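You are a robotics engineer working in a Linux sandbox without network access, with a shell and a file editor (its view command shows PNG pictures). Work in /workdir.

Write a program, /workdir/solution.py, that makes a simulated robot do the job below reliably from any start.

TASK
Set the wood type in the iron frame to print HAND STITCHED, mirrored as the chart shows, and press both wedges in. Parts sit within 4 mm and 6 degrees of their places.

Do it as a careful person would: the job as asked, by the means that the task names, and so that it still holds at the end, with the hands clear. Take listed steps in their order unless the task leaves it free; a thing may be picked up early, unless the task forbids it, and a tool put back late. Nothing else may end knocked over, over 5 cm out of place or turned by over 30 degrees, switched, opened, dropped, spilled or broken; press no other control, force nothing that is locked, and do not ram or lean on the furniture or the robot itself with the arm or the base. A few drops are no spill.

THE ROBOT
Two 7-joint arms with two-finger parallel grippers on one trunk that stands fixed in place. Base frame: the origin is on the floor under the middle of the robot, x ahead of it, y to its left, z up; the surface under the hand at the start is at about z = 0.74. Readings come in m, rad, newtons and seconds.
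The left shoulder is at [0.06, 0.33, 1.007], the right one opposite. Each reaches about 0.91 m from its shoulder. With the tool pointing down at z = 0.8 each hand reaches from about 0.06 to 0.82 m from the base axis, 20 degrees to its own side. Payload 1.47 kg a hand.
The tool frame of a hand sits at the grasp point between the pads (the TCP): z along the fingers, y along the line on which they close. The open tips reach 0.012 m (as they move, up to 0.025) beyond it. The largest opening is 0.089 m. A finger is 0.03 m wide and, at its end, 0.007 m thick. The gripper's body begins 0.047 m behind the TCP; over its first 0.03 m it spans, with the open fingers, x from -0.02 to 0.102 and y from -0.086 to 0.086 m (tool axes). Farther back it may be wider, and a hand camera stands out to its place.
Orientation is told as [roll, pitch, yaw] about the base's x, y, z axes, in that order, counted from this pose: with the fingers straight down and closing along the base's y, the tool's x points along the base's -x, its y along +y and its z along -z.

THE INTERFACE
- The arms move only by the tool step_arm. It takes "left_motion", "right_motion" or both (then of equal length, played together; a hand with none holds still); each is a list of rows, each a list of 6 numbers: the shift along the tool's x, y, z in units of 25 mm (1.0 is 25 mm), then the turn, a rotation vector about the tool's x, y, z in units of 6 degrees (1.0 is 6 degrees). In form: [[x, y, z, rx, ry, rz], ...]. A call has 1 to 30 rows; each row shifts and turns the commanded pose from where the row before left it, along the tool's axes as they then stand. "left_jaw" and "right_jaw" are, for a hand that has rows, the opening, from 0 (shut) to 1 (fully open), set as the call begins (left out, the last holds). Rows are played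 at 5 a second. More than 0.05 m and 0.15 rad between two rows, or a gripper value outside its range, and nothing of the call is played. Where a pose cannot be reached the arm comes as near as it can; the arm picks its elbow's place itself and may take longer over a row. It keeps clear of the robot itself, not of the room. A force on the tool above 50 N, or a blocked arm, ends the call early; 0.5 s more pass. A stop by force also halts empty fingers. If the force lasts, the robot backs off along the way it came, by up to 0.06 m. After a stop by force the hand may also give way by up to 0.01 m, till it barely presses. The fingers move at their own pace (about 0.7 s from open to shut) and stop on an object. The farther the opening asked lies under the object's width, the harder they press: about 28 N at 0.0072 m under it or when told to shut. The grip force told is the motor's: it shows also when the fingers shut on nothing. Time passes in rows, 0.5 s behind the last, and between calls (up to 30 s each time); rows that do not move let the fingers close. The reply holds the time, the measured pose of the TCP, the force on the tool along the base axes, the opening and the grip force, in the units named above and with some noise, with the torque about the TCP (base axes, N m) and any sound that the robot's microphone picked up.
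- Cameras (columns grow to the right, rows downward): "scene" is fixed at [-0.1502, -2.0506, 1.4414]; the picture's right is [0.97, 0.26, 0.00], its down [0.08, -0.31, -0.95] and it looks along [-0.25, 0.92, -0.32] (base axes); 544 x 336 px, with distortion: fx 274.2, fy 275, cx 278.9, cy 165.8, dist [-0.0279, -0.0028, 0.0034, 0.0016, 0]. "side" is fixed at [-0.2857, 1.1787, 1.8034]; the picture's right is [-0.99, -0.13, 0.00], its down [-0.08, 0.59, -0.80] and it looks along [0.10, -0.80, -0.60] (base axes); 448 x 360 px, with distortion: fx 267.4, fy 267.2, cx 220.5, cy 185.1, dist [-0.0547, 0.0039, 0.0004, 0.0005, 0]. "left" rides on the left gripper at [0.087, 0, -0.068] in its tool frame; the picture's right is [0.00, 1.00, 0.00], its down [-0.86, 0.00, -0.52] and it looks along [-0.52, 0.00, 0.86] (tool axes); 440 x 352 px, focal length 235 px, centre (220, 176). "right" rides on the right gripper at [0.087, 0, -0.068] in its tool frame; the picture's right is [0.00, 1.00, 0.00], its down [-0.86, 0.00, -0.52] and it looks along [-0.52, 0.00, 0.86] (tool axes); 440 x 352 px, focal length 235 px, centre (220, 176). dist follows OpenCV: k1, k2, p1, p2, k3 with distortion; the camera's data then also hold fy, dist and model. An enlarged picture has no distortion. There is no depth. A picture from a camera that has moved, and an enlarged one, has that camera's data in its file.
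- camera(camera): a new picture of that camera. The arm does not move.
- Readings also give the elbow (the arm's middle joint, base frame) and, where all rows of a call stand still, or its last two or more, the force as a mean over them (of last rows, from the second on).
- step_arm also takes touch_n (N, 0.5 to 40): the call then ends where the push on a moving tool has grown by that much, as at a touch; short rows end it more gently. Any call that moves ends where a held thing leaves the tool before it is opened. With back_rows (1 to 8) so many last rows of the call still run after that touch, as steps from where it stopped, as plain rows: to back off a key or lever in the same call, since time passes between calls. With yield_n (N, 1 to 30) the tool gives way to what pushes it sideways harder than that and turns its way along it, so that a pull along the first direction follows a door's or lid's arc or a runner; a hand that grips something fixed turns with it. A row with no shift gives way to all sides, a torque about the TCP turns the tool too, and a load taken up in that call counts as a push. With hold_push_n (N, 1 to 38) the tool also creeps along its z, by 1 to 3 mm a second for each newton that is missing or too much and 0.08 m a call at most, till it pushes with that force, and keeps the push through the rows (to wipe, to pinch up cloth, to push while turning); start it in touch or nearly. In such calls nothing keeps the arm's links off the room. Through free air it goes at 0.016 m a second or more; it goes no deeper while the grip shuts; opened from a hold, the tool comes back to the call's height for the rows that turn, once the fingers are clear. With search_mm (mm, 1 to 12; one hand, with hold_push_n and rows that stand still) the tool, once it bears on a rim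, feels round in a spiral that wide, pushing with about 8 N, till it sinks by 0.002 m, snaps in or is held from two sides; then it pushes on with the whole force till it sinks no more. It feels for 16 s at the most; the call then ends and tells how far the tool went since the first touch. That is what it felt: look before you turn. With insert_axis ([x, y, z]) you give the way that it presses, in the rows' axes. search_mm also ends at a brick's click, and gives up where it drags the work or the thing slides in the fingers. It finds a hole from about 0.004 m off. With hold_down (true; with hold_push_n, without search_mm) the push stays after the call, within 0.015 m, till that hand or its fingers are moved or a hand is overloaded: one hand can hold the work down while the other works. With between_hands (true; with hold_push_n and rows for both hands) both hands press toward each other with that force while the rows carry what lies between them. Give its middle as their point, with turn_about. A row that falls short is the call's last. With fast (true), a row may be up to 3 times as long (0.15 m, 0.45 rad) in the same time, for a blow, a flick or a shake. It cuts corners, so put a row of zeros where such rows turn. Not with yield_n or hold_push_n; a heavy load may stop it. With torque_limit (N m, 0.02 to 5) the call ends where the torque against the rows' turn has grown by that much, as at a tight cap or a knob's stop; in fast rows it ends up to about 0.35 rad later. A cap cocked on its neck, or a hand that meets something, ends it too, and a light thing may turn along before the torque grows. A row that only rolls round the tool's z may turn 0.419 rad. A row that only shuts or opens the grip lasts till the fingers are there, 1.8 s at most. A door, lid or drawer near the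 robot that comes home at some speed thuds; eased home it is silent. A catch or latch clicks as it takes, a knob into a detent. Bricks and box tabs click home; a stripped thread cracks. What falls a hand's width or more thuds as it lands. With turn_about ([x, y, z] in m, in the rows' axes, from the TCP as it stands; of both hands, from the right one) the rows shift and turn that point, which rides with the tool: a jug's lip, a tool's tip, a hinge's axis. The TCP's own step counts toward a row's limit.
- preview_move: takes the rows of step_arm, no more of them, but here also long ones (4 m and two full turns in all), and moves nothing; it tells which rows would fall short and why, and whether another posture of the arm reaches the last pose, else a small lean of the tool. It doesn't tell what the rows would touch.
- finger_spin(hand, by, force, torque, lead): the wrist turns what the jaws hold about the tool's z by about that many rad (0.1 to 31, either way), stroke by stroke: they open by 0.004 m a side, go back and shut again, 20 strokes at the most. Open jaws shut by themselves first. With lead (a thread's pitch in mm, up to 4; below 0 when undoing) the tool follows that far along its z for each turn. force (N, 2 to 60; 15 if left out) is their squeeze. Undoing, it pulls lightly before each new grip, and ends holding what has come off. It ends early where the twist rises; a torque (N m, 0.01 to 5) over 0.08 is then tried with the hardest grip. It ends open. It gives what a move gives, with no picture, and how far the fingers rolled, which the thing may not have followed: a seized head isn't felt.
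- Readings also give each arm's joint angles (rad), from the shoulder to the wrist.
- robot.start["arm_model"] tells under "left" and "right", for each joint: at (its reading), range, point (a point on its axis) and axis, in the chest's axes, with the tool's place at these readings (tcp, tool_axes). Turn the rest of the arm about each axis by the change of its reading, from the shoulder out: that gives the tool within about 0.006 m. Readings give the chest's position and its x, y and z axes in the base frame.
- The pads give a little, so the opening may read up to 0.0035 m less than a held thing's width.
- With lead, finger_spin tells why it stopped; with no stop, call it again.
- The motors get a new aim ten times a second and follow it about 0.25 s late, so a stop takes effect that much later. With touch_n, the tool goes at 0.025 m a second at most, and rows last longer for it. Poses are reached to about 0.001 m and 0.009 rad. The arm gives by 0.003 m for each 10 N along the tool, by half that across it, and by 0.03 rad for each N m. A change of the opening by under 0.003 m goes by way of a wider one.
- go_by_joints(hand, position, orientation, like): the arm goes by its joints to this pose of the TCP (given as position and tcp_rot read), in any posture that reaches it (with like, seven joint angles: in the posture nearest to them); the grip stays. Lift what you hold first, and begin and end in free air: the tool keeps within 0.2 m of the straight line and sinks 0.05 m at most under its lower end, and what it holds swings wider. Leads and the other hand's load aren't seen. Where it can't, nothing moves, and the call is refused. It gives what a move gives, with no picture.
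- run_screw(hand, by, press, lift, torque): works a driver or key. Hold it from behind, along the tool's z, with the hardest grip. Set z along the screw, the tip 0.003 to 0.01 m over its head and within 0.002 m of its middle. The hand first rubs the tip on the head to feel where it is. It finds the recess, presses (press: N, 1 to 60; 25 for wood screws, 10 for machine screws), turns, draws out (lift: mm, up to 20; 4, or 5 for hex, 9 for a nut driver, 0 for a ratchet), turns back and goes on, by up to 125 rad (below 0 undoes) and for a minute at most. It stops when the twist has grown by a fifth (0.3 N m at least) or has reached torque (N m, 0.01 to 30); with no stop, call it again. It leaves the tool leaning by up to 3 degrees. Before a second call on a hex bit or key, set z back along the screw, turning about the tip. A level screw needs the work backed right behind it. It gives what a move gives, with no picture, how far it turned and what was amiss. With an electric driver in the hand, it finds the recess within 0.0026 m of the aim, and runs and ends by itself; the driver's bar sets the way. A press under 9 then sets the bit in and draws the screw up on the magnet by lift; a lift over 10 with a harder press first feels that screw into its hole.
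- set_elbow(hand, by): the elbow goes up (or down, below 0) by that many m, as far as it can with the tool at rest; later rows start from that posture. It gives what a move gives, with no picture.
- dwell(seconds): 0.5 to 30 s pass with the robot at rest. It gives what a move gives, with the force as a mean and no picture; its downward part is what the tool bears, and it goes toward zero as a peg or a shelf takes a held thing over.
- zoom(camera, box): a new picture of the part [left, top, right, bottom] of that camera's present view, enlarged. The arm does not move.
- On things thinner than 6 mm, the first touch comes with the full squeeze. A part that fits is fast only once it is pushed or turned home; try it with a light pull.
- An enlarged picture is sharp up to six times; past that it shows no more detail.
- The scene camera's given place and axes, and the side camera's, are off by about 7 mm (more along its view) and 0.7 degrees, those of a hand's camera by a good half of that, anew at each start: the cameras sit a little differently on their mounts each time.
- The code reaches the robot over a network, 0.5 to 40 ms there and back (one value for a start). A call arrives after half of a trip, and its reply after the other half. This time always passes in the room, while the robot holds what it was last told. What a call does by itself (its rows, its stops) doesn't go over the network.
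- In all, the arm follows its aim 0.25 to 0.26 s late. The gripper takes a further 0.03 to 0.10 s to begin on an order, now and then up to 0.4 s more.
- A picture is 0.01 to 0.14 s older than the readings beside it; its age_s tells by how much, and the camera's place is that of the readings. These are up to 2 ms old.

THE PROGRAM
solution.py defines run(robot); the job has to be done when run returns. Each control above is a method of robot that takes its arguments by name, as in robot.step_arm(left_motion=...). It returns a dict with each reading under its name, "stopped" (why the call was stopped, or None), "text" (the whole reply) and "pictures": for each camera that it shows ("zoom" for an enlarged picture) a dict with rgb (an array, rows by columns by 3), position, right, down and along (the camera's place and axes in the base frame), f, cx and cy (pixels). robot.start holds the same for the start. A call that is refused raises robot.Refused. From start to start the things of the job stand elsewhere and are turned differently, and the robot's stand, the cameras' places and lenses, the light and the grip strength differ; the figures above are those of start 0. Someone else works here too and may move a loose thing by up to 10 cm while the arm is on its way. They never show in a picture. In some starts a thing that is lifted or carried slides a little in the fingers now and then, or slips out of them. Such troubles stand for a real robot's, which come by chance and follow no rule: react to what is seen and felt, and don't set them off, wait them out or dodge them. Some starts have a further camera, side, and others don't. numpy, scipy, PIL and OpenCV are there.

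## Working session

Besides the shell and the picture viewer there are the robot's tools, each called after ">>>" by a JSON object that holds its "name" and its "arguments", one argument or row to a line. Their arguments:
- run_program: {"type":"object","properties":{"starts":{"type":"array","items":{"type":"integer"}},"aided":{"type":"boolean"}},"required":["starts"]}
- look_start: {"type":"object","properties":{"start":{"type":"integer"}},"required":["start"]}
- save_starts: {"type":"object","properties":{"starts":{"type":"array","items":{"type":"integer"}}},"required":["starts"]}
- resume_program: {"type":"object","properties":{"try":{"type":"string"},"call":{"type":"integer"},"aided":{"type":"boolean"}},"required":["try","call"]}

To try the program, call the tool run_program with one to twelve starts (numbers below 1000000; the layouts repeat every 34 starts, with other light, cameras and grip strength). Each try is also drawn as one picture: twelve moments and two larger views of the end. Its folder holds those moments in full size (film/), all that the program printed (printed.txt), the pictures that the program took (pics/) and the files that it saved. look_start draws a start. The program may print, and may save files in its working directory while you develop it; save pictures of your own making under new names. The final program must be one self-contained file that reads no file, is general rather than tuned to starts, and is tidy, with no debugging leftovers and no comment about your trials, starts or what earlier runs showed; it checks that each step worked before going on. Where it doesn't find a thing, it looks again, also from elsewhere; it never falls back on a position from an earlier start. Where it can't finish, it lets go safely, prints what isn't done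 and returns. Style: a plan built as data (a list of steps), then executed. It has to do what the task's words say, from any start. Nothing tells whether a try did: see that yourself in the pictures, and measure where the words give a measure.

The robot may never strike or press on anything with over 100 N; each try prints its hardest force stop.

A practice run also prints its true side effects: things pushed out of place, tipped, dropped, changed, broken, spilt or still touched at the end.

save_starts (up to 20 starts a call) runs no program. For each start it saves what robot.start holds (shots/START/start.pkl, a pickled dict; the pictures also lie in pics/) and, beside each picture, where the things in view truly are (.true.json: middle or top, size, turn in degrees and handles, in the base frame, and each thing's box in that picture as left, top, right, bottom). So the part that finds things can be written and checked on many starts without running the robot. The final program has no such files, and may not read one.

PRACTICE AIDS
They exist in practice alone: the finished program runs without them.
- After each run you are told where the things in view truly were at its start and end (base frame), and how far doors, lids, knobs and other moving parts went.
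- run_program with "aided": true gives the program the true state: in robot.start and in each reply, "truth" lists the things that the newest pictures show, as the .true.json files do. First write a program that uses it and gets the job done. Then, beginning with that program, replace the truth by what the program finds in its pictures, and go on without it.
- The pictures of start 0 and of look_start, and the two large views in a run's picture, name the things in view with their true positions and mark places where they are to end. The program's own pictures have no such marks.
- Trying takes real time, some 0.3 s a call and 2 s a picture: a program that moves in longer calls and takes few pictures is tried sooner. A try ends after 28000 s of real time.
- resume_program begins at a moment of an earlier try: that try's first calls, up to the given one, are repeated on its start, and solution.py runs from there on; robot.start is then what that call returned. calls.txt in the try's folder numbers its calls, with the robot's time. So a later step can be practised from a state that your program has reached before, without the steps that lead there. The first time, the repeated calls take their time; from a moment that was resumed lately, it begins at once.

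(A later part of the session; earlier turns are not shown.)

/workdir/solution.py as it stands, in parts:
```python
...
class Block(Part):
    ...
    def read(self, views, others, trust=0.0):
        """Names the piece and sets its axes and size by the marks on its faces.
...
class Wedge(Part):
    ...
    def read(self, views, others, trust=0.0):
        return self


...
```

```bash
cd /workdir; cat src/g_plan.py
```

```text
# ---------------------------------------------------------------- room for the hand

def hand_shape(width, opening, load=None):
    """The hand as boxes along the tool's axes (middles, half sizes), its fingers anywhere between two openings."""
    tip, near, far = np.array([finger_reach(width), width / 2, opening / 2]) / MM
    finger = np.array([[[-15, near, tip - 20], [15, far + 7, tip]],
                       [[-15, near, tip - 45], [15, far + 14, tip - 18]],
                       [[-17, near, -50], [17, far + 30, tip - 38]]])
    body = [[[-20, -86, -77], [102, 86, -47]], [[-45, -60, -200], [110, 60, -77]]]
    spans = np.r_[finger, finger * [1, -1, 1], body] * MM
    if load:
        spans = np.r_[spans, [[load.corners().min(0), load.corners().max(0)]]]
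    return spans.mean(1), np.abs(spans[:, 1] - spans[:, 0]) / 2


def lowest(shape, tools):
    """How far above the TCP the shape's lowest point lies."""
    up = tools[..., 2, :]
    return (up @ shape[0].T - np.abs(up) @ shape[1].T).min(-1)


def way_out(tool):
    """The direction closest to straight up in which open fingers slide off a part."""
    return unit(Z - tool[:, 1] * tool[2, 1])


def clearance(shape, positions, tool, boxes):
    """How far the shape stays from the boxes, for each position of the tool, by the best separating plane."""
    if not boxes:
        return np.ones(len(positions))
    middles, halves = shape
    sides = np.array([box.axes.T for box in boxes]) @ tool
    own = np.broadcast_to(np.eye(3), sides.shape)
    crossed = np.cross(own[:, :, None], sides[:, None]).reshape(-1, 9, 3)
    crossed[np.linalg.norm(crossed, axis=2) < 1e-3] = X
    normals = np.concatenate([own, sides, unit(crossed)], 1)
    radii = np.einsum("bnk,bk->bn", np.abs(normals @ sides.transpose(0, 2, 1)), [box.half for box in boxes])
    middle = np.einsum("bnc,bc->bn", normals, np.array([box.position for box in boxes]) @ tool)
    apart = (middle[..., None] - normals @ middles.T) - (normals @ (positions @ tool).T).transpose(2, 0, 1)[..., None]
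    return (np.abs(apart) - radii[..., None] - np.abs(normals) @ halves.T).max(2).min((1, 2))


def within_reach(shape, position, tool, boxes):
    """The boxes that the shape could meet if the tool moved a little from this pose."""
    return [box for box in boxes if box.distance(position) < 0.25
            and clearance(shape, position[None], tool, [box])[0] < 0.04]


def crowding(room, margin):
    """What it costs to work with so little room."""
    return np.where(room < margin, np.inf, (np.maximum(4.5 * MM - room, 0) / (2.2 * MM)) ** 2)


def postures(arm, positions, tools, scene, least_room=0.15):
    """The arm's joints for the poses, and a cost that is infinite where it cannot work there."""
    joints, room = arm.solve(positions, tools)
    room = np.minimum(room, arm.solve(positions + 0.06 * Z, tools, joints)[1])
    wrists = arm.forward(joints)[2][:, 4]
    fine = (room > least_room) & (wrists[:, 2] > TABLE_Z + 0.125) & (positions[:, 1] * arm.side > -0.25)
    if scene.chart:
        fine &= scene.chart.distance(wrists) > 0.07
    costs = np.where(fine, 3 * np.maximum(0.4 - room, 0), np.inf)
    for position, tool in scene.misses:
        costs += (np.linalg.norm(positions - position, axis=1) < 0.03) * (1 + 3 * (angle_between(tools, tool) < 0.2))
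    return joints, costs


def look_pose(target, distance, heading, slant):
    """The tool pose whose camera looks at the target from that distance, slanting from straight down."""
    tool = spin(Z, heading) @ spin(Y, CAMERA_LEAN - slant) @ TOOL_DOWN
    return target - tool @ (CAMERA_AXES[:, 2] * distance + CAMERA_AT), tool


def viewpoints(arm, point, distance, scene, first_heading):
    """Up to four safe poses, with their joints, that see the point from directions as different as can be."""
    headings, slants = grid(first_heading + np.radians(range(0, 360, 15)), [0.8, 0.55, 0.3, 0.1]).T
    positions, tools = look_pose(point, distance, headings, slants)
    joints, costs = postures(arm, positions, tools, scene)
    shape = hand_shape(0.03, FULL_OPENING)
    fine = np.isfinite(costs) & (positions[:, 2] + lowest(shape, tools) > scene.ceiling)
    for i in np.flatnonzero(fine) if scene.chart else []:
        fine[i] = clearance(shape, positions[i:i + 1], tools[i], [scene.chart])[0] > 0.02
    rays = tools @ CAMERA_AXES[:, 2]
    apart = np.where(fine, 2 + slants, 0)
    chosen = []
    while len(chosen) < 4 and apart.max() > 0.15:
        chosen.append(apart.argmax())
        apart = np.minimum(apart, np.linalg.norm(rays - rays[chosen[-1]], axis=1))
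    return [(positions[i], tools[i], joints[i]) for i in sorted(chosen, key=lambda i: joints[i, 6])]


def course(hand, position, tool, joints, shape, scene, pace):
    """Poses, one to a row, that lead through free air to this pose; None where the chart is in the way.

    The hand keeps its lowest point on a straight line, or bows towards the shoulder, and turns as its joints would.
    """
    start, axes = hand.pose
    now, actual = hand.arm.solve(start[None], axes[None])[0][0], hand.reading("joint angles")
    roll = actual[6] + actual[4] * np.cos(actual[5])
    now[6] = roll + wrap(now[6] - roll)
    errors = turn_between(hand.arm.forward(np.array([now, joints]))[1], np.array([axes, tool]))
    floors = start[2] + lowest(shape, axes), position[2] + lowest(shape, tool)
    inward = unit(hand.arm.shoulder - (start + position) / 2)

    def path(shares, arch):
        turned = np.interp(shares, [arch, 1 - arch], [0, 1])[:, None]
        seeds = now + turned * (joints - now)
        tools = turn_by((1 - turned) * errors[0] + turned * errors[1]) @ hand.arm.forward(seeds)[1]
        places = start + shares[:, None] * (position - start)
        places[:, 2] = np.interp(shares, [0, 1], floors) - lowest(shape, tools)
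        return places + arch * np.sin(np.pi * shares)[:, None] * inward, tools, seeds

    fine = np.linspace(0, 1, 41)
    ways = []
    for arch in (0, 0.05, 0.1, 0.16, 0.24):
        places, tools, seeds = path(fine, arch)
        room = [clearance(shape, p[None], t, [scene.chart] * (scene.chart is not None))[0]
                for p, t in zip(places, tools)]
        if min(room) >= min(0.02, room[0] - MM, room[-1] - MM):
            ways.append((hand.arm.solve(places, tools, seeds)[1].min() < -0.2, arch, places, tools))
            if not ways[-1][0]:
                break
    if not ways:
        return None
    _, arch, places, tools = min(ways)
    steps = np.maximum(np.linalg.norm(np.diff(places, axis=0), axis=1) / pace,
                       angle_between(tools[:-1], tools[1:]) / 0.13)
    rows = np.r_[0, np.cumsum(steps + 1e-6)]
    places, tools, _ = path(np.interp(np.linspace(0, rows[-1], int(rows[-1]) + 2), rows, fine), arch)
    return places[1:], tools[1:]


# ---------------------------------------------------------------- picking and placing

# A way to hold a part: the tool's axes and a choice of places for the TCP, both in the part's frame, with their costs.
Grip = namedtuple("Grip", "turn width offsets costs")
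# A grip that this hand can take from this opening and in this posture, turned by lean to reach farther.
Hold = namedtuple("Hold", "hand grip opening joints lean", defaults=[np.eye(3)])
# Poses that all have the same face up, with their costs; final ones lie in the forme.
Stance = namedtuple("Stance", "positions axes costs final")
# One pick and place. end is the part where it is put, joints the posture there.
Transfer = namedtuple("Transfer", "cost hold offset end joints final")

MOST_TILT = np.radians(63)
RELEASE_GAP = 7 * MM
HEADINGS = np.radians(range(0, 360, 30))


def pinches(middle, half, across, wanted=0):
    """The grips that close along this direction on a box about the middle.

    Those with less than the wanted square mm of pad on the box are costly.
    """
    along_face = np.cross(across, np.roll(across, 1) if across[2] else Z)
    sides = np.array([along_face, np.cross(across, along_face)])
    spans = np.linalg.norm(sides * half, axis=1)
    width = 2 * np.linalg.norm(across * half)
    face = grid(*np.linspace(-0.92, 0.92, 12) * spans[:, None]) @ sides
    tips = grid(np.arange(-36, 37, 2), [0], np.arange(-27, 16, 2)) * MM
    for sign, angle in itertools.product((1, -1), np.radians(range(0, 360, 15))):
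        along = spin(across, angle) @ along_face
        turn = np.column_stack([np.cross(sign * across, along), sign * across, along])
        x, _, z = np.moveaxis(face @ turn - tips[:, None], -1, 0)
        covered = (np.abs(x) < 14 * MM) & (z < -MM) & (z > -28 * MM)
        contact = covered.mean(1) * 4 * spans.prod() / MM ** 2
        lever = np.linalg.norm(covered @ face, axis=1) / np.maximum(covered.sum(1), 1)
        costs = 90 / np.maximum(contact, 1) + lever / 0.02 + np.abs(tips[:, 0]) / 0.06 + 7 * (contact < wanted)
        keep = (contact > 38) & (z.min(1) > -60 * MM) & (tips[:, 2] < (face @ turn)[:, 2].max())
        yield Grip(turn, width, middle + (tips[keep] - finger_reach(width) * Z) @ turn.T, costs[keep])


@functools.cache
def grips_for(name):
    """Every grip on two opposite faces of a piece, or on a wedge's body or knob."""
    if name != "wedge":
        return [grip for across in np.eye(3) for grip in pinches(np.zeros(3), size_of(name) / 2, across)]
    body = Box([0, 0, -5 * MM], np.eye(3), np.array([7.8, 12, 6]) * MM)
    grips = [grip for across in (X, Y) for grip in pinches(body.position, body.half, across, wanted=70)]
    for across in spin(Z, np.radians([45, 135])) @ X:
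        for turn, width, offsets, costs in pinches(12 * MM * Z, np.array([7.4, 7.4, 5]) * MM, across):
            keep = clearance(hand_shape(width, width), offsets, turn, [body]) > 1.5 * MM
            keep &= np.abs(offsets @ turn[:, 0] - 12 * MM * turn[2, 0]) < 11 * MM
            grips += [Grip(turn, width, offsets[keep], costs[keep] + 4)] * bool(keep.any())
    return grips


def tilt_of(tool):
    return np.arccos(np.clip(-tool[2, 2], -1, 1))


def square_holds(part, hands, scene, boxes, margin):
    """The ways in which the hands can take the part, with the pads flat on it, from among these boxes."""
    boxes = [box for box in boxes if box.distance(part.position) < 0.2]
    grips = [grip for grip in grips_for(part.name)
             if tilt_of(part.axes @ grip.turn) < MOST_TILT and abs(part.axes[2] @ grip.turn[:, 1]) < 0.72]
    tools = part.axes @ np.array([grip.turn for grip in grips])
    middles = part.to_base([grip.offsets[grip.costs.argmin()] for grip in grips])
    reached = [(hand, *postures(hand.arm, middles, tools, scene)) for hand in hands]
    holds = []
    for i, (grip, tool) in enumerate(zip(grips, tools)):
        able = [(hand, joints[i], costs[i]) for hand, joints, costs in reached if np.isfinite(costs[i])]
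        near = within_reach(hand_shape(grip.width, grip.width + 0.01), middles[i], tool, boxes) if able else []
        for slack, worry in ((10 * MM, 0), (5 * MM, 1.5)) if able else ():
            shape = hand_shape(grip.width, grip.width + slack)
            offsets, costs = grip.offsets, grip.costs + worry + (tilt_of(tool) / 0.6) ** 2 + 4 * tool[2, 1] ** 2
            room = np.ones(len(offsets))
            for step in (0, 12 * MM, 28 * MM):
                room = np.minimum(room, clearance(shape, part.to_base(offsets) + way_out(tool) * step, tool, near))
                offsets, costs, room = offsets[room >= margin], costs[room >= margin], room[room >= margin]
            costs = costs + crowding(room, margin)
            holds += [Hold(hand, Grip(grip.turn, grip.width, offsets, costs + cost), grip.width + slack, joints)
                      for hand, joints, cost in able if len(offsets)]
    return holds


def holds_for(part, hands, scene, boxes, margin):
    """The square holds on the part; failing those, holds that lean outward, in which the pads pull it straight."""
    away = min((part.position - hand.arm.shoulder for hand in hands), key=np.linalg.norm)
    for lean in spin(unit(np.cross(away, Z)), np.radians([0, 7, 13])):
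        holds = square_holds(part.at(part.position, lean @ part.axes), hands, scene, boxes, margin)
        if holds or np.linalg.norm(away[:2]) < 0.65:
            break
    return [hold._replace(lean=lean) for hold in holds]


def present_hold(hand):
    """The hold that the hand has on its load."""
    turn = hand.load.axes.T
    grip = Grip(turn, hand.grip.width, -(turn @ hand.load.position)[None], np.zeros(1))
    return Hold(hand, grip, hand.opening, hand.reading("joint angles"))


def is_buried(part, scene):
    """Whether another part lies over this one."""
    over = [box for other in scene.parts if other is not part for box in other.boxes()]
    room = clearance((np.zeros((1, 3)), part.half[None]), part.position + np.outer([0, 6, 14], Z) * MM, part.axes, over)
    return room.min() < min(room[0], 0) - 2.5 * MM


def slot_stance(slot, frame):
    count = len(slot.turns)
    return Stance(np.tile(frame.to_base(slot.place), (count, 1)), frame.axes @ slot.turns, np.zeros(count), True)


def open_spots(part, hands, scene, goal, but):
    """Level spots in the open and well within the bench's edges, with their costs as a stop on the way to the goal."""
    spots = grid(np.arange(0.3, 0.8, 0.015), np.arange(-0.5, 0.5, 0.015), [TABLE_Z])
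    for tray in scene.trays:
        spots[tray.distance(spots + 0.01 * Z) < 0, 2] += TRAY_FLOOR
    things = [box.corners() for box in scene.trays + scene.frame.boxes()] + [[p.position] for p in scene.parts]
    borders = ConvexHull(np.concatenate(things)[:, :2]).equations
    inside = (spots[:, :2] @ borders[:, :2].T + borders[:, 2]).max(1) < -0.025
    room = np.min([box.distance(spots + 2 * MM * Z) for box in scene.obstacles(but)], 0) - part.half.max()
    arm = min((hand.arm for hand in hands), key=lambda arm: np.linalg.norm(goal - arm.shoulder))
    stretch = np.linalg.norm((spots - arm.shoulder)[:, :2], axis=1)
    costs = (3 * (np.linalg.norm(spots - part.position, axis=1) + np.linalg.norm(spots - goal, axis=1)
                  - np.linalg.norm(goal - part.position))
             + 60 * np.maximum(0.06 - room, 0) + 40 * np.clip(stretch - 0.62, 0, 0.1)
             + 4 * (spots[:, 1] * arm.side < -0.2))
    costs[~inside | (room < 0.022)] = np.inf
    chosen, left = [], costs.copy()
    while len(chosen) < 20 and np.isfinite(left.min()):
        chosen.append(left.argmin())
        left[np.linalg.norm(spots - spots[chosen[-1]], axis=1) < 0.05] = np.inf
    return spots[chosen], costs[chosen]


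def work_left(part):
    """A guess at what it still costs to set a part that rests like this."""
    return 7 + 10 * (1 - np.round(part.axes[2, 2]))


def open_stances(part, hands, scene, goal, but=None):
    """The ways to put the part down in the open, one for each face that it can rest on."""
    spots, costs = open_spots(part, hands, scene, goal, but)
    spot, heading = grid(range(len(spots)), range(len(HEADINGS))).astype(int).T
    stances = []
    for up in (Z, X, -X) if part.name == "wedge" else (Z, X, -X, Y, -Y, -Z):
        axes = spin(Z, HEADINGS) @ least_turn(up, Z)
        awkward = 0.25 * angle_between(axes, scene.frame.axes) if up[2] > 0 else 0.6 * (1 + axes[:, 0, 2])
        stances.append(Stance(spots[spot] + Z * (np.abs(up) @ part.half), axes[heading],
                              costs[spot] + awkward[heading], False))
    return stances if len(spots) else []


def transfers(part, holds, stances, scene, boxes, margin):
    """Ways to bring the part from these holds into these stances, the promising ones first.

    A margin below 0 also lets the joints come nearer to their limits.
    """
    pairs = []
    for hold, stance in itertools.product(holds, stances):
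        tool = stance.axes[0] @ hold.grip.turn
        tilt = tilt_of(tool)
        if tilt < (np.radians(35) if stance.final else MOST_TILT + 0.1) and abs(tool[2, 1]) < 0.1:
            cost = 3 + (tilt / (0.16 if stance.final else 0.6)) ** 2
            ahead = 0 if stance.final else work_left(part.at(part.position, stance.axes[0]))
            pairs.append((cost + ahead + hold.grip.costs.min(), cost, hold, stance))
    for _, cost, hold, stance in sorted(pairs, key=lambda pair: pair[0]):
        turn, width, offsets, grip_costs = hold.grip
        shape = hand_shape(width, width + RELEASE_GAP)
        tools = stance.axes @ turn
        middles = stance.positions + stance.axes @ offsets[grip_costs.argmin()]
        joints, costs = postures(hold.hand.arm, middles, tools, scene, 0.15 if margin > 0 else 0.0)
        costs += stance.costs + 0.15 * np.abs(joints - hold.joints).max(1)
        for i in np.argsort(costs)[:min(10, np.isfinite(costs).sum())]:
            near = within_reach(shape, middles[i], tools[i], boxes)
            room = clearance(shape, stance.positions[i] + offsets @ stance.axes[i].T, tools[i], near)
            total = grip_costs + crowding(room, margin)
            if np.isfinite(total.min()):
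                yield Transfer(cost + costs[i] + total.min(), hold, offsets[total.argmin()],
                               part.at(stance.positions[i], stance.axes[i]), joints[i], stance.final)
                break


def best_transfer(part, holds, stances, scene, margin):
    """The best of the first few ways to bring the part into one of the stances, or None."""
    found = itertools.islice(transfers(part, holds, stances, scene, scene.boxes(but=part), margin), 5)
    return min(found, key=lambda move: move.cost + (0 if move.final else work_left(move.end)), default=None)


def plan_transfers(part, slot, hands, scene, margin):
    """A cheap series of transfers that ends with the part in the slot; empty if none is found.

    The part is shifted at most once before each turn onto another face.
    """
    def same_face_up(axes, other):
        return axes[2] @ other[2] > 0.99

    def ways(state, holds, stances):
        return list(itertools.islice(transfers(state, holds, stances, scene, boxes, max(margin, 0.3 * MM)), 5))

    boxes, goal = scene.boxes(but=part), slot_stance(slot, scene.frame)
    order = itertools.count()
    queue, tried = [(0, next(order), part, False, [])], set()
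    while queue and len(tried) < 14:
        _, _, state, shifted, moves = heapq.heappop(queue)
        if moves and moves[-1].final:
            return moves
        posed = bool(moves), *np.round(state.position / 0.1), *np.round(state.axes.ravel() * 3)
        if posed in tried:
            continue
        tried.add(posed)
        holds = holds_for(state, hands, scene, boxes, margin)
        found = ways(state, holds, [goal])
        if min((move.cost for move in found), default=np.inf) > 10:
            stances = [stance for stance in open_stances(state, hands, scene, goal.positions[0], but=part)
                       if not (shifted and same_face_up(stance.axes[0], state.axes))]
            found += ways(state, holds, stances)
        for move in found:
            cost = sum(step.cost for step in moves + [move]) + (0 if move.final else 1.3 * work_left(move.end))
            heapq.heappush(queue, (cost, next(order), move.end, same_face_up(move.end.axes, state.axes),
                                   moves + [move]))
    return next((moves for *_, moves in sorted(queue) if moves[-1].final), [])
```

```bash
cd /workdir; cat src/a_head.py
```

```text
"""Sets wood type in the iron frame so that it prints HAND STITCHED, and presses both wedges in.

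Lengths are in metres and angles in radians, unless a name or comment says otherwise.
A pose is a pair (position, rotation matrix) in the robot's base frame.
"""
import contextlib
import copy
import functools
import heapq
import itertools
import re
from collections import Counter, namedtuple

import cv2
import numpy as np
from scipy import ndimage, sparse
from scipy.spatial import ConvexHull
from scipy.spatial.transform import Rotation

cv2.setNumThreads(1)

MM = 0.001
X, Y, Z = np.eye(3)

# The bench, the trays and the frame. Frame axes: x to the right, y to the back, origin on the top face.
TABLE_Z = 0.74
TRAY_HALF = np.array([150.0, 120.0]) * MM
TRAY_FLOOR, TRAY_HEIGHT, TRAY_RIM = 16 * MM, 21 * MM, 6 * MM
CHART_HALF_WIDTH, CHART_SLOPE = 0.2125, np.radians(62)
FRAME_HALF = np.array([100.0, 55.0]) * MM
FRAME_HEIGHT, FRAME_BEVEL = 17 * MM, 0.4 * MM
CHANNEL_HALF = np.array([78.15, 12.75]) * MM
CHANNEL_DEPTH = 10 * MM
LABEL_HALF = np.array([30.0, 6.0]) * MM
LABEL_Y = -46 * MM
LABEL_CONTRAST = (-0.6, -0.4, 0.2)
ROW_Y = {"back": 24 * MM, "front": -24 * MM}

# The forme as the chart shows it; each row is listed from its right end.
FORME = {"back": ["H", "A", "N", "D", "sprig", "wedge"],
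         "front": ["S", "T", "I", "T", "C", "H", "E", "D", "wedge"]}
SPARES = ("K", "L", "R")

# Each piece's width (mm).
WIDTH = {"A": 20.4, "C": 18.2, "D": 18.9, "E": 16.1, "H": 21.1, "I": 11.6, "K": 22.6, "L": 15.0, "N": 19.6,
         "R": 21.8, "S": 16.8, "T": 17.5, "sprig": 58.3, "wedge": 16.0}
BODY, TYPE_HEIGHT = 24 * MM, 23 * MM

# Each letter's height on the black face (mm), and its strokes in hundredths of that height.
LETTERS = {
    "A": (16.5, [[-39, -42, 0, 42, 39, -42], [-24, -19, 24, -19]]),
    "C": (15.4, [[36, 24, 22, 39, 0, 42, -24, 34, -36, 12, -36, -12, -24, -34, 0, -42, 22, -39, 37, -22]]),
    "D": (15.5, [[-34, -42, -34, 42, 0, 42, 24, 32, 35, 10, 35, -10, 24, -32, 0, -42, -34, -42]]),
    "E": (14.1, [[32, 42, -31, 42, -31, -42, 33, -42], [-31, 1, 28, 1]]),
    "H": (17.1, [[-33, -42, -33, 42], [33, -42, 33, 42], [-33, 0, 33, 0]]),
    "I": (19.6, [[0, -42, 0, 42]]),
    "K": (18.5, [[-36, -42, -36, 42], [-36, -10, 28, 42], [-10, 8, 34, -42]]),
    "L": (14.5, [[-27, 42, -27, -42, 29, -42]]),
    "N": (16.1, [[-34, -42, -34, 42, 34, -42, 34, 42]]),
    "R": (17.7, [[-36, -42, -36, 42, 12, 42, 31, 32, 31, 8, 12, -3, -36, -3], [6, -3, 35, -42]]),
    "S": (15.5, [[29, 26, 16, 40, -10, 41, -28, 30, -27, 12, 27, -10, 31, -28, 14, -41, -14, -41, -33, -25]]),
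    "T": (16.9, [[-35, 42, 35, 42], [0, 42, 0, -42]])}
# The sprig's leaves and petals (x, y, radius) and its stem, in mm.
SPRIG_DOTS = ([(0.9, 5.4, 3.5), (17.2, 5.4, 3.5), (-7.2, -5.8, 3.5), (9.1, -5.8, 3.5)]
              + [(-20.1 + 5.1 * np.cos(a), 5.2 * np.sin(a), 2.4) for a in np.radians(range(0, 360, 60))])
SPRIG_STEM = [-13, -0.3, -3, -1.2, 11.6, 1.1, 24.5, -1.3]

# The hand. Tool axes at zero roll, pitch and yaw, and the camera's place and axes in the tool frame.
TOOL_DOWN = np.diag([-1.0, 1.0, -1.0])
CAMERA_AT = np.array([0.087, 0.0, -0.068])
CAMERA_LEAN = 0.5445
CAMERA_AXES = np.array([[0, -np.cos(CAMERA_LEAN), -np.sin(CAMERA_LEAN)],
                        [1, 0, 0],
                        [0, -np.sin(CAMERA_LEAN), np.cos(CAMERA_LEAN)]])
PICTURE = np.array([440, 352])
FULL_OPENING = 0.0889
ROW_SHIFT, ROW_TURN = 0.025, np.radians(6)

# How far round a place to look: for a thing that has stayed there, for one that may have gone, or everywhere.
CLOSE_BY, ROUND_ABOUT, EVERYWHERE = 0.035, 0.125, np.inf


class Setback(Exception):
    """Something did not go as planned. If it has a place, that place has to be looked at again."""

    def __init__(self, reason, place=None, radius=CLOSE_BY):
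        super().__init__(reason)
        self.place, self.radius = place, radius


def wrap(angle):
    return (angle + np.pi) % (2 * np.pi) - np.pi


def unit(v):
    return v / (np.linalg.norm(v, axis=-1, keepdims=True) + 1e-12)


def spin(axis, angle):
    """Rotation matrices about one unit axis, for one angle or an array of them."""
    k = np.cross(np.eye(3), axis)
    a = np.asarray(angle, float)[..., None, None]
    return np.eye(3) + np.sin(a) * k + (1 - np.cos(a)) * (k @ k)


def turn_by(vector):
    return Rotation.from_rotvec(vector).as_matrix()


def turn_between(a, b):
    """The rotation vector, in base axes, that takes rotation a to rotation b."""
    return Rotation.from_matrix(b @ np.swapaxes(a, -1, -2)).as_rotvec()


def angle_between(a, b):
    return np.linalg.norm(turn_between(a, b), axis=-1)


def least_turn(a, b):
    """The smallest rotation that takes direction a to direction b."""
    axis = np.cross(a, b)
    return turn_by(unit(axis if axis.any() else np.roll(a, 1)) * np.arctan2(np.linalg.norm(axis), a @ b))


def grid(*axes):
    """All combinations of the given coordinates, one point to a row."""
    return np.stack(np.meshgrid(*axes, indexing="ij"), -1).reshape(-1, len(axes))


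def finger_reach(opening):
    """How far the fingertips stand out beyond the TCP at this opening."""
    return np.interp(opening / MM, [0, 13, 24, 36, 49, 67, 89], [24.3, 25.2, 25.3, 24.5, 23.0, 19.6, 12.4]) * MM


BOX_CORNERS = grid([-1, 1], [-1, 1], [-1, 1])
# For each of a box's twelve edges: its direction, and the outward normals of the two faces that meet in it.
BOX_EDGES = np.array([[np.eye(3)[a], u * np.eye(3)[a - 2], v * np.eye(3)[a - 1]]
                      for a in range(3) for u in (-1, 1) for v in (-1, 1)])


class Box:
    """A box in the room: its middle, its axes and its half sizes."""

    def __init__(self, position, axes, half):
        self.position = np.array(position, float)
        self.axes = np.array(axes, float)
        self.half = np.array(half, float)

    def to_base(self, local):
        return np.asarray(local) @ self.axes.T + self.position

    def to_local(self, points):
        return (points - self.position) @ self.axes

    def at(self, position, axes):
        """The same thing in another pose."""
        other = copy.copy(self)
        other.position, other.axes = position, axes
        return other

    def corners(self, margin=0.0):
        return self.to_base(BOX_CORNERS * (self.half + margin))

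    def distance(self, points):
        """How far the points lie outside the box (below 0: inside)."""
        return (np.abs(self.to_local(points)) - self.half).max(-1)

    def hides(self, eye, points, margin=0.0):
        """Which of the points the box hides from the eye."""
        origin = self.to_local(eye)
        rays = self.to_local(points) - origin + 1e-12
        a, b = (-self.half - margin - origin) / rays, (self.half + margin - origin) / rays
        enter, leave = np.minimum(a, b).max(-1), np.maximum(a, b).min(-1)
        return (enter < leave) & (enter < 1) & (leave > 0)

    def edges(self, view):
        """Points on the edges that the view sees, as shares of the half sizes, and their directions."""
        eye = self.to_local(view.position)
        middles = (BOX_EDGES[:, 1] + BOX_EDGES[:, 2]) * self.half
        facing = np.einsum("efc,ec->ef", BOX_EDGES[:, 1:], unit(eye - middles)).max(1)
        points, tangents = [], []
        for along, one, other in BOX_EDGES[facing > 0.08]:
            run = np.linspace(-0.8, 0.8, int(along @ self.half / 0.002) + 2)
            points.append(one + other + run[:, None] * along)
            tangents.append(np.tile(along, (len(run), 1)))
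        return np.concatenate(points), np.concatenate(tangents)
```

```bash
cd /workdir; cat dev/mk.sh dev/end.py; cat dev/trace.py | head -120; ls runs/027_start248/film; tail -5 runs/027_start248/calls.txt | cut -c1-200
```

```text
cd /workdir; cat src/*.py dev/trace.py > solution.py; python -c "import ast;ast.parse(open('solution.py').read())" && wc -l solution.py
import sys; sys.path.insert(0,'/workdir/dev')
from dump import *
ims=[]
for d in sorted(sum((glob.glob(a) for a in sys.argv[1:]),[])):
    job,sc,views=undump(sorted(glob.glob(d+'/d*_stock.pkl'))[-1]); fr=sc.frame
    v=max(views,key=lambda v:v.shows(v.project(fr.to_base(grid(np.linspace(-.09,.09,9),[-.04,0,.04],[.013])))).mean()-.3*fr.to_local(v.position)[1])
    a,b=np.arange(-.11,.11,.0005),np.arange(.065,-.065,-.0005)
    im=sample(v.rgb,v.project(fr.to_base(a[:,None]*X+b[:,None,None]*Y+.013*Z)))[:,:,::-1].copy()
    cv2.putText(im,d.split('start')[1],(4,16),0,.6,(0,255,0),2); ims.append(im)
cv2.imwrite('/workdir/v/a.png',mont(ims,3))


# ======================= DEV TRACE =======================
_setbacks = [0]; _MAX_SETBACKS = 12
import os, pickle, time as _time, traceback, collections, resource
np.set_printoptions(precision=2, suppress=True, linewidth=200)
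_log = None; _job = None; _depth = [0]; _recent = collections.deque(maxlen=5); _dumps = [0]; _calls=[0]; _truth={}
def _now(): return max(h.reply['time'] for h in _job.hands) if _job else 0
def P(*a): print('%6.1f #%d' % (_now(), _calls[0]), '  ' * _depth[0], *a, file=_log, flush=True)
def _d(p):
    if isinstance(p, Part):
        up = np.abs(p.axes[2]).argmax()
        return '<%s %s%s t%.0f %s yaw%.0f cr%.2f ld%.0f>' % (p.name, '+-'[int(p.axes[2, up] < 0)], 'xyz'[up], np.degrees(np.arccos(min(1, abs(p.axes[2, up])))),
            np.round(p.position * 1e3, 1), np.degrees(np.arctan2(p.axes[1, up - 2], p.axes[0, up - 2])), p.credit, p.lead)
    if isinstance(p, Transfer):
        return '{%s c%.1f w%.0f tiltB%.0f %s %s}' % (p.hold.hand.name, p.cost, p.hold.grip.width * 1e3, np.degrees(tilt_of(p.end.axes @ p.hold.grip.turn)), 'FINAL' if p.final else 'stage', np.round(p.end.position * 1e3))
    if isinstance(p, Hand): return p.name
    if isinstance(p, View): return 'view'
    if isinstance(p, (list, tuple)): return '[' + ' '.join(_d(x) for x in p[:4]) + ('..%d' % len(p) if len(p) > 4 else '') + ']'
    if isinstance(p, np.ndarray): return str(np.round(p * 1e3, 1)) if p.ndim == 1 else 'arr'
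    if isinstance(p, float): return '%.4f' % p
    return str(p)
def _box(b): return b and dict(vars(b), cls=type(b).__name__)
def _dump(tag, views=None):
    sc = _job.scene; _dumps[0] += 1
    if _dumps[0] > 40: return
    vs = [dict(png=cv2.imencode('.jpg', v.rgb, [1, 97])[1], f=v.f, centre=v.centre, pose=v.pose, mount=v.mount.copy(), opening=v.opening, wood=v.wood) for v in (views or _recent)]
    name = 'd%02d_%s.pkl' % (_dumps[0], tag)
    pickle.dump(dict(views=vs, frame=sc.frame and sc.frame.values, trays=[_box(t) for t in sc.trays], chart=_box(sc.chart), parts=[_box(p) for p in sc.parts], misses=sc.misses,
                     hands=[dict(pose=h.pose, load=_box(h.load), grip=h.grip and tuple(h.grip), mount=h.mount, wood=h.wood, joints=h.reading('joint angles')) for h in _job.hands]), open(name, 'wb'))
    P('dumped', name)
def _wrap(cls, name, before=True, after=None):
    f = getattr(cls, name)
    def g(self, *a, **k):
        if before: P(name, *map(_d, a))
        _depth[0] += 1; t = _time.process_time()
        try: r = f(self, *a, **k)
        except Setback as e:
            if not hasattr(e, 'seen'): e.seen = 1; _setbacks[0] += 1; P('SETBACK', e); _dump('setback')
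            raise
        finally: _depth[0] -= 1
        if after: after(self, r, _time.process_time() - t, *a, **k)
        return r
    setattr(cls, name, g)
def _stock(self, r, t, views, point, radius):
    P('stock cpu %.1f' % t, [len(x) for x in r.values()], 'puzzles', ''.join(sorted(p.name[0] for p in self.scene.parts)))
    for p in self.scene.parts:
        if np.linalg.norm((p.position - point)[:2]) < radius: P('     ', _d(p))
    if radius == EVERYWHERE: P('mounts', *[h.mount * 1e3 for h in self.hands], 'frame', self.scene.frame.values * [1e3, 1e3, 57.3], 'chart', self.scene.chart is not None, len(self.scene.trays))
    if radius < EVERYWHERE or _SAVE_SURVEY: _dump('stock', views)
_SAVE_SURVEY = True
for _n in ('survey', 'explore', 'park'): _wrap(Scout, _n, before=_n != 'park')
_wrap(Scout, 'fly', False)
_wrap(Scout, 'take_stock', False, _stock)
for _n in ('transfer', 'insert', 'lower', 'put_away', 'release', 'enter'): _wrap(Worker, _n)
_wrap(Worker, 'pick', False, lambda s, r, t, part, move: P('picked', r, 'opening %.1f' % (move.hold.hand.opening * 1e3), 'F', move.hold.hand.reading('wrist_force')))
_wrap(Worker, 'push_down', True, lambda s, r, t, w, f: P('pressed', w in s.pressed, 'snapped', w in s.snapped))
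for _n in ('seek',): _wrap(Job, _n)
_confirm = Scout.confirm
def _c(self, part, views, *a):
    old = copy.copy(part); r = _confirm(self, part, views, *a)
    if old.name and (len(views) == 1 or not r): P('confirm', r, _d(part), 'moved', _d(part.position - old.position), '%.1f deg' % np.degrees(angle_between(part.axes, old.axes)),
        'local', _d(self.scene.frame.to_local(part.position)) if self.scene.frame.covers(part.position, 0) else '', _err(part))
    return r
Scout.confirm = _c
_ff = fit_frame
def fit_frame(frame, *a, **k):
    new, share = _ff(frame, *a, **k); P('frame', np.r_[frame.to_local(new.position)[:2] * 1e3, np.degrees(new.values[2] - frame.values[2])], 'share %.2f' % share); return new, share
_fh = fit_held
def _true(p):
    key = {'sprig': 'sprig block', 'wedge': 'brass wedge'}.get(p.name, 'letter %s block' % p.name.lower())
    c = [t for t in _truth.get('now', []) if t['name'] == key]
    return min(c, key=lambda t: np.linalg.norm(p.position - t['centre']), default=None)
def _err(p):
    t = _true(p)
    return '' if t is None else 'ERR %s tilt %.0f/%.0f' % (_d(p.position - t['centre']), np.degrees(np.arccos(np.clip(p.axes[2, 2], -1, 1))), t['tilt'])
def _vd(v): return dict(png=cv2.imencode('.jpg', v.rgb, [1, 98])[1], f=v.f, centre=v.centre, pose=v.pose, mount=v.mount.copy(), opening=v.opening, wood=v.wood)
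def fit_held(part, view, tool):
    r = _fh(part, view, tool)
    P('held', r and 'sh %s turn %.0f cr %.2f' % (_d((r.position - part.position) @ tool), np.degrees(turn_between(part.axes, r.axes) @ tool)[1], r.credit), _err(r or part))
    if _truth:
        with open('held.pkl', 'ab') as f: pickle.dump(dict(view=_vd(view), part=_box(part), tool=tool, fit=_box(r), truth=_true(part), t=_now(), frame=_job.scene.frame.values, all=_truth['now']), f)
    return r
_pt = plan_transfers
def plan_transfers(part, slot, hands, scene, margin):
    t = _time.process_time(); r = _pt(part, slot, hands, scene, margin); P('plan', _d(part), 'm%.1f' % (margin * 1e3), *map(_d, r), 'cpu %.1f' % (_time.process_time() - t)); return r
_view = Hand.view
def _v(self, *a):
    v = _view(self, *a); _recent.append(v); p = _truth_pic[0]; tool = np.array([p['right'], p['down'], p['along']]).T @ CAMERA_AXES.T
    print('%.1f view' % _now(), self.name, _d(np.array(p['position']) - tool @ CAMERA_AT - self.pose[0]), _d(turn_between(self.pose[1], tool)), file=_track, flush=True)
    return v
_truth_pic = [None]
_track = open('track.txt', 'w')
_swing = Hand.swing
def _sw(self, position, tool):
    self._cmd = position.copy(), tool.copy(); _swing(self, position, tool)
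Hand.swing = _sw
Hand.view = _v
_play = Hand.play
def _p(self, rows, opening=None, **o):
    r = _play(self, rows, opening, **o)
    c, A = getattr(self, '_cmd', self.pose)
    for row in np.asarray(rows): c, A = c + A @ row[:3] * ROW_SHIFT, A @ turn_by(row[3:] * ROW_TURN)
    print('%.1f play' % _now(), self.name, len(rows), 'load' if self.load else 'free', 'STOP' if r else 'ok', _d(self.pose[0] - c), _d(turn_between(A, self.pose[1])), list(o), self.reading('joint angles'), file=_track, flush=True)
    self._cmd = self.pose if r else (c, A)
    extra = [l[:150] for l in self.reply['text'].split('\n') if l.startswith('heard') or 'fell short' in l or 'short' in l]
    if r or extra or (o.keys() & {'touch_n', 'search_mm'} and (self.load or self.opening < 0.003) and _job.scene.frame.covers(self.pose[0], 0.02)):
        at = _d(_job.scene.frame.to_local(self.held.position)) if self.load else _d(self.pose[0])
        P('  move', len(rows), {k: v for k, v in o.items()}, at, 'F', self.reading('wrist_force'), (r or '')[:75], *extra)
    return r
Hand.play = _p
_perform = Job.perform
def _pf(self, step):
    def act(job):
        try: return step.action(job)
        except Setback: raise
        except Exception: P('ERROR', traceback.format_exc()); _dump('error'); raise
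    P('STEP', step.title); r = _perform(self, step._replace(action=act))
    if not r: P('STEP FAILED')
    return r
00_0s.png
01_25s.png
02_58s.png
03_87s.png
04_153s.png
05_200s.png
06_265s.png
07_336s.png
08_417s.png
09_520s.png
10_679s.png
11_833s.png
787 821.4 s zoom
788 821.4 s zoom
789 828.0 s step_arm
790 832.1 s go_by_joints
791 832.8 s step_arm
```

```bash
cd /workdir; cat src/*.py > solution.py; awk 'length>120' solution.py | wc -l; python -c "
import ast,builtins
s=open('solution.py').read(); t=ast.parse(s)
names={n.id for n in ast.walk(t) if isinstance(n,ast.Name) and isinstance(n.ctx,ast.Load)}|{n.attr for n in ast.walk(t) if isinstance(n,ast.Attribute)}
for n in ast.walk(t):
    if isinstance(n,(ast.FunctionDef,ast.ClassDef)) and n.name not in names and not n.name.startswith('__'): print('unused',n.name)
for n in t.body:
    if isinstance(n,ast.Assign):
        for x in ast.walk(n.targets[0]):
            if isinstance(x,ast.Name) and x.id not in names: print('unused const',x.id)
"; grep -n -i -E "open\(|pickle|debug|trial run|start [0-9]|todo" solution.py; md5sum solution.py
```

```text
0
9f36c20415be29d2e17f174686229bfe  solution.py
```

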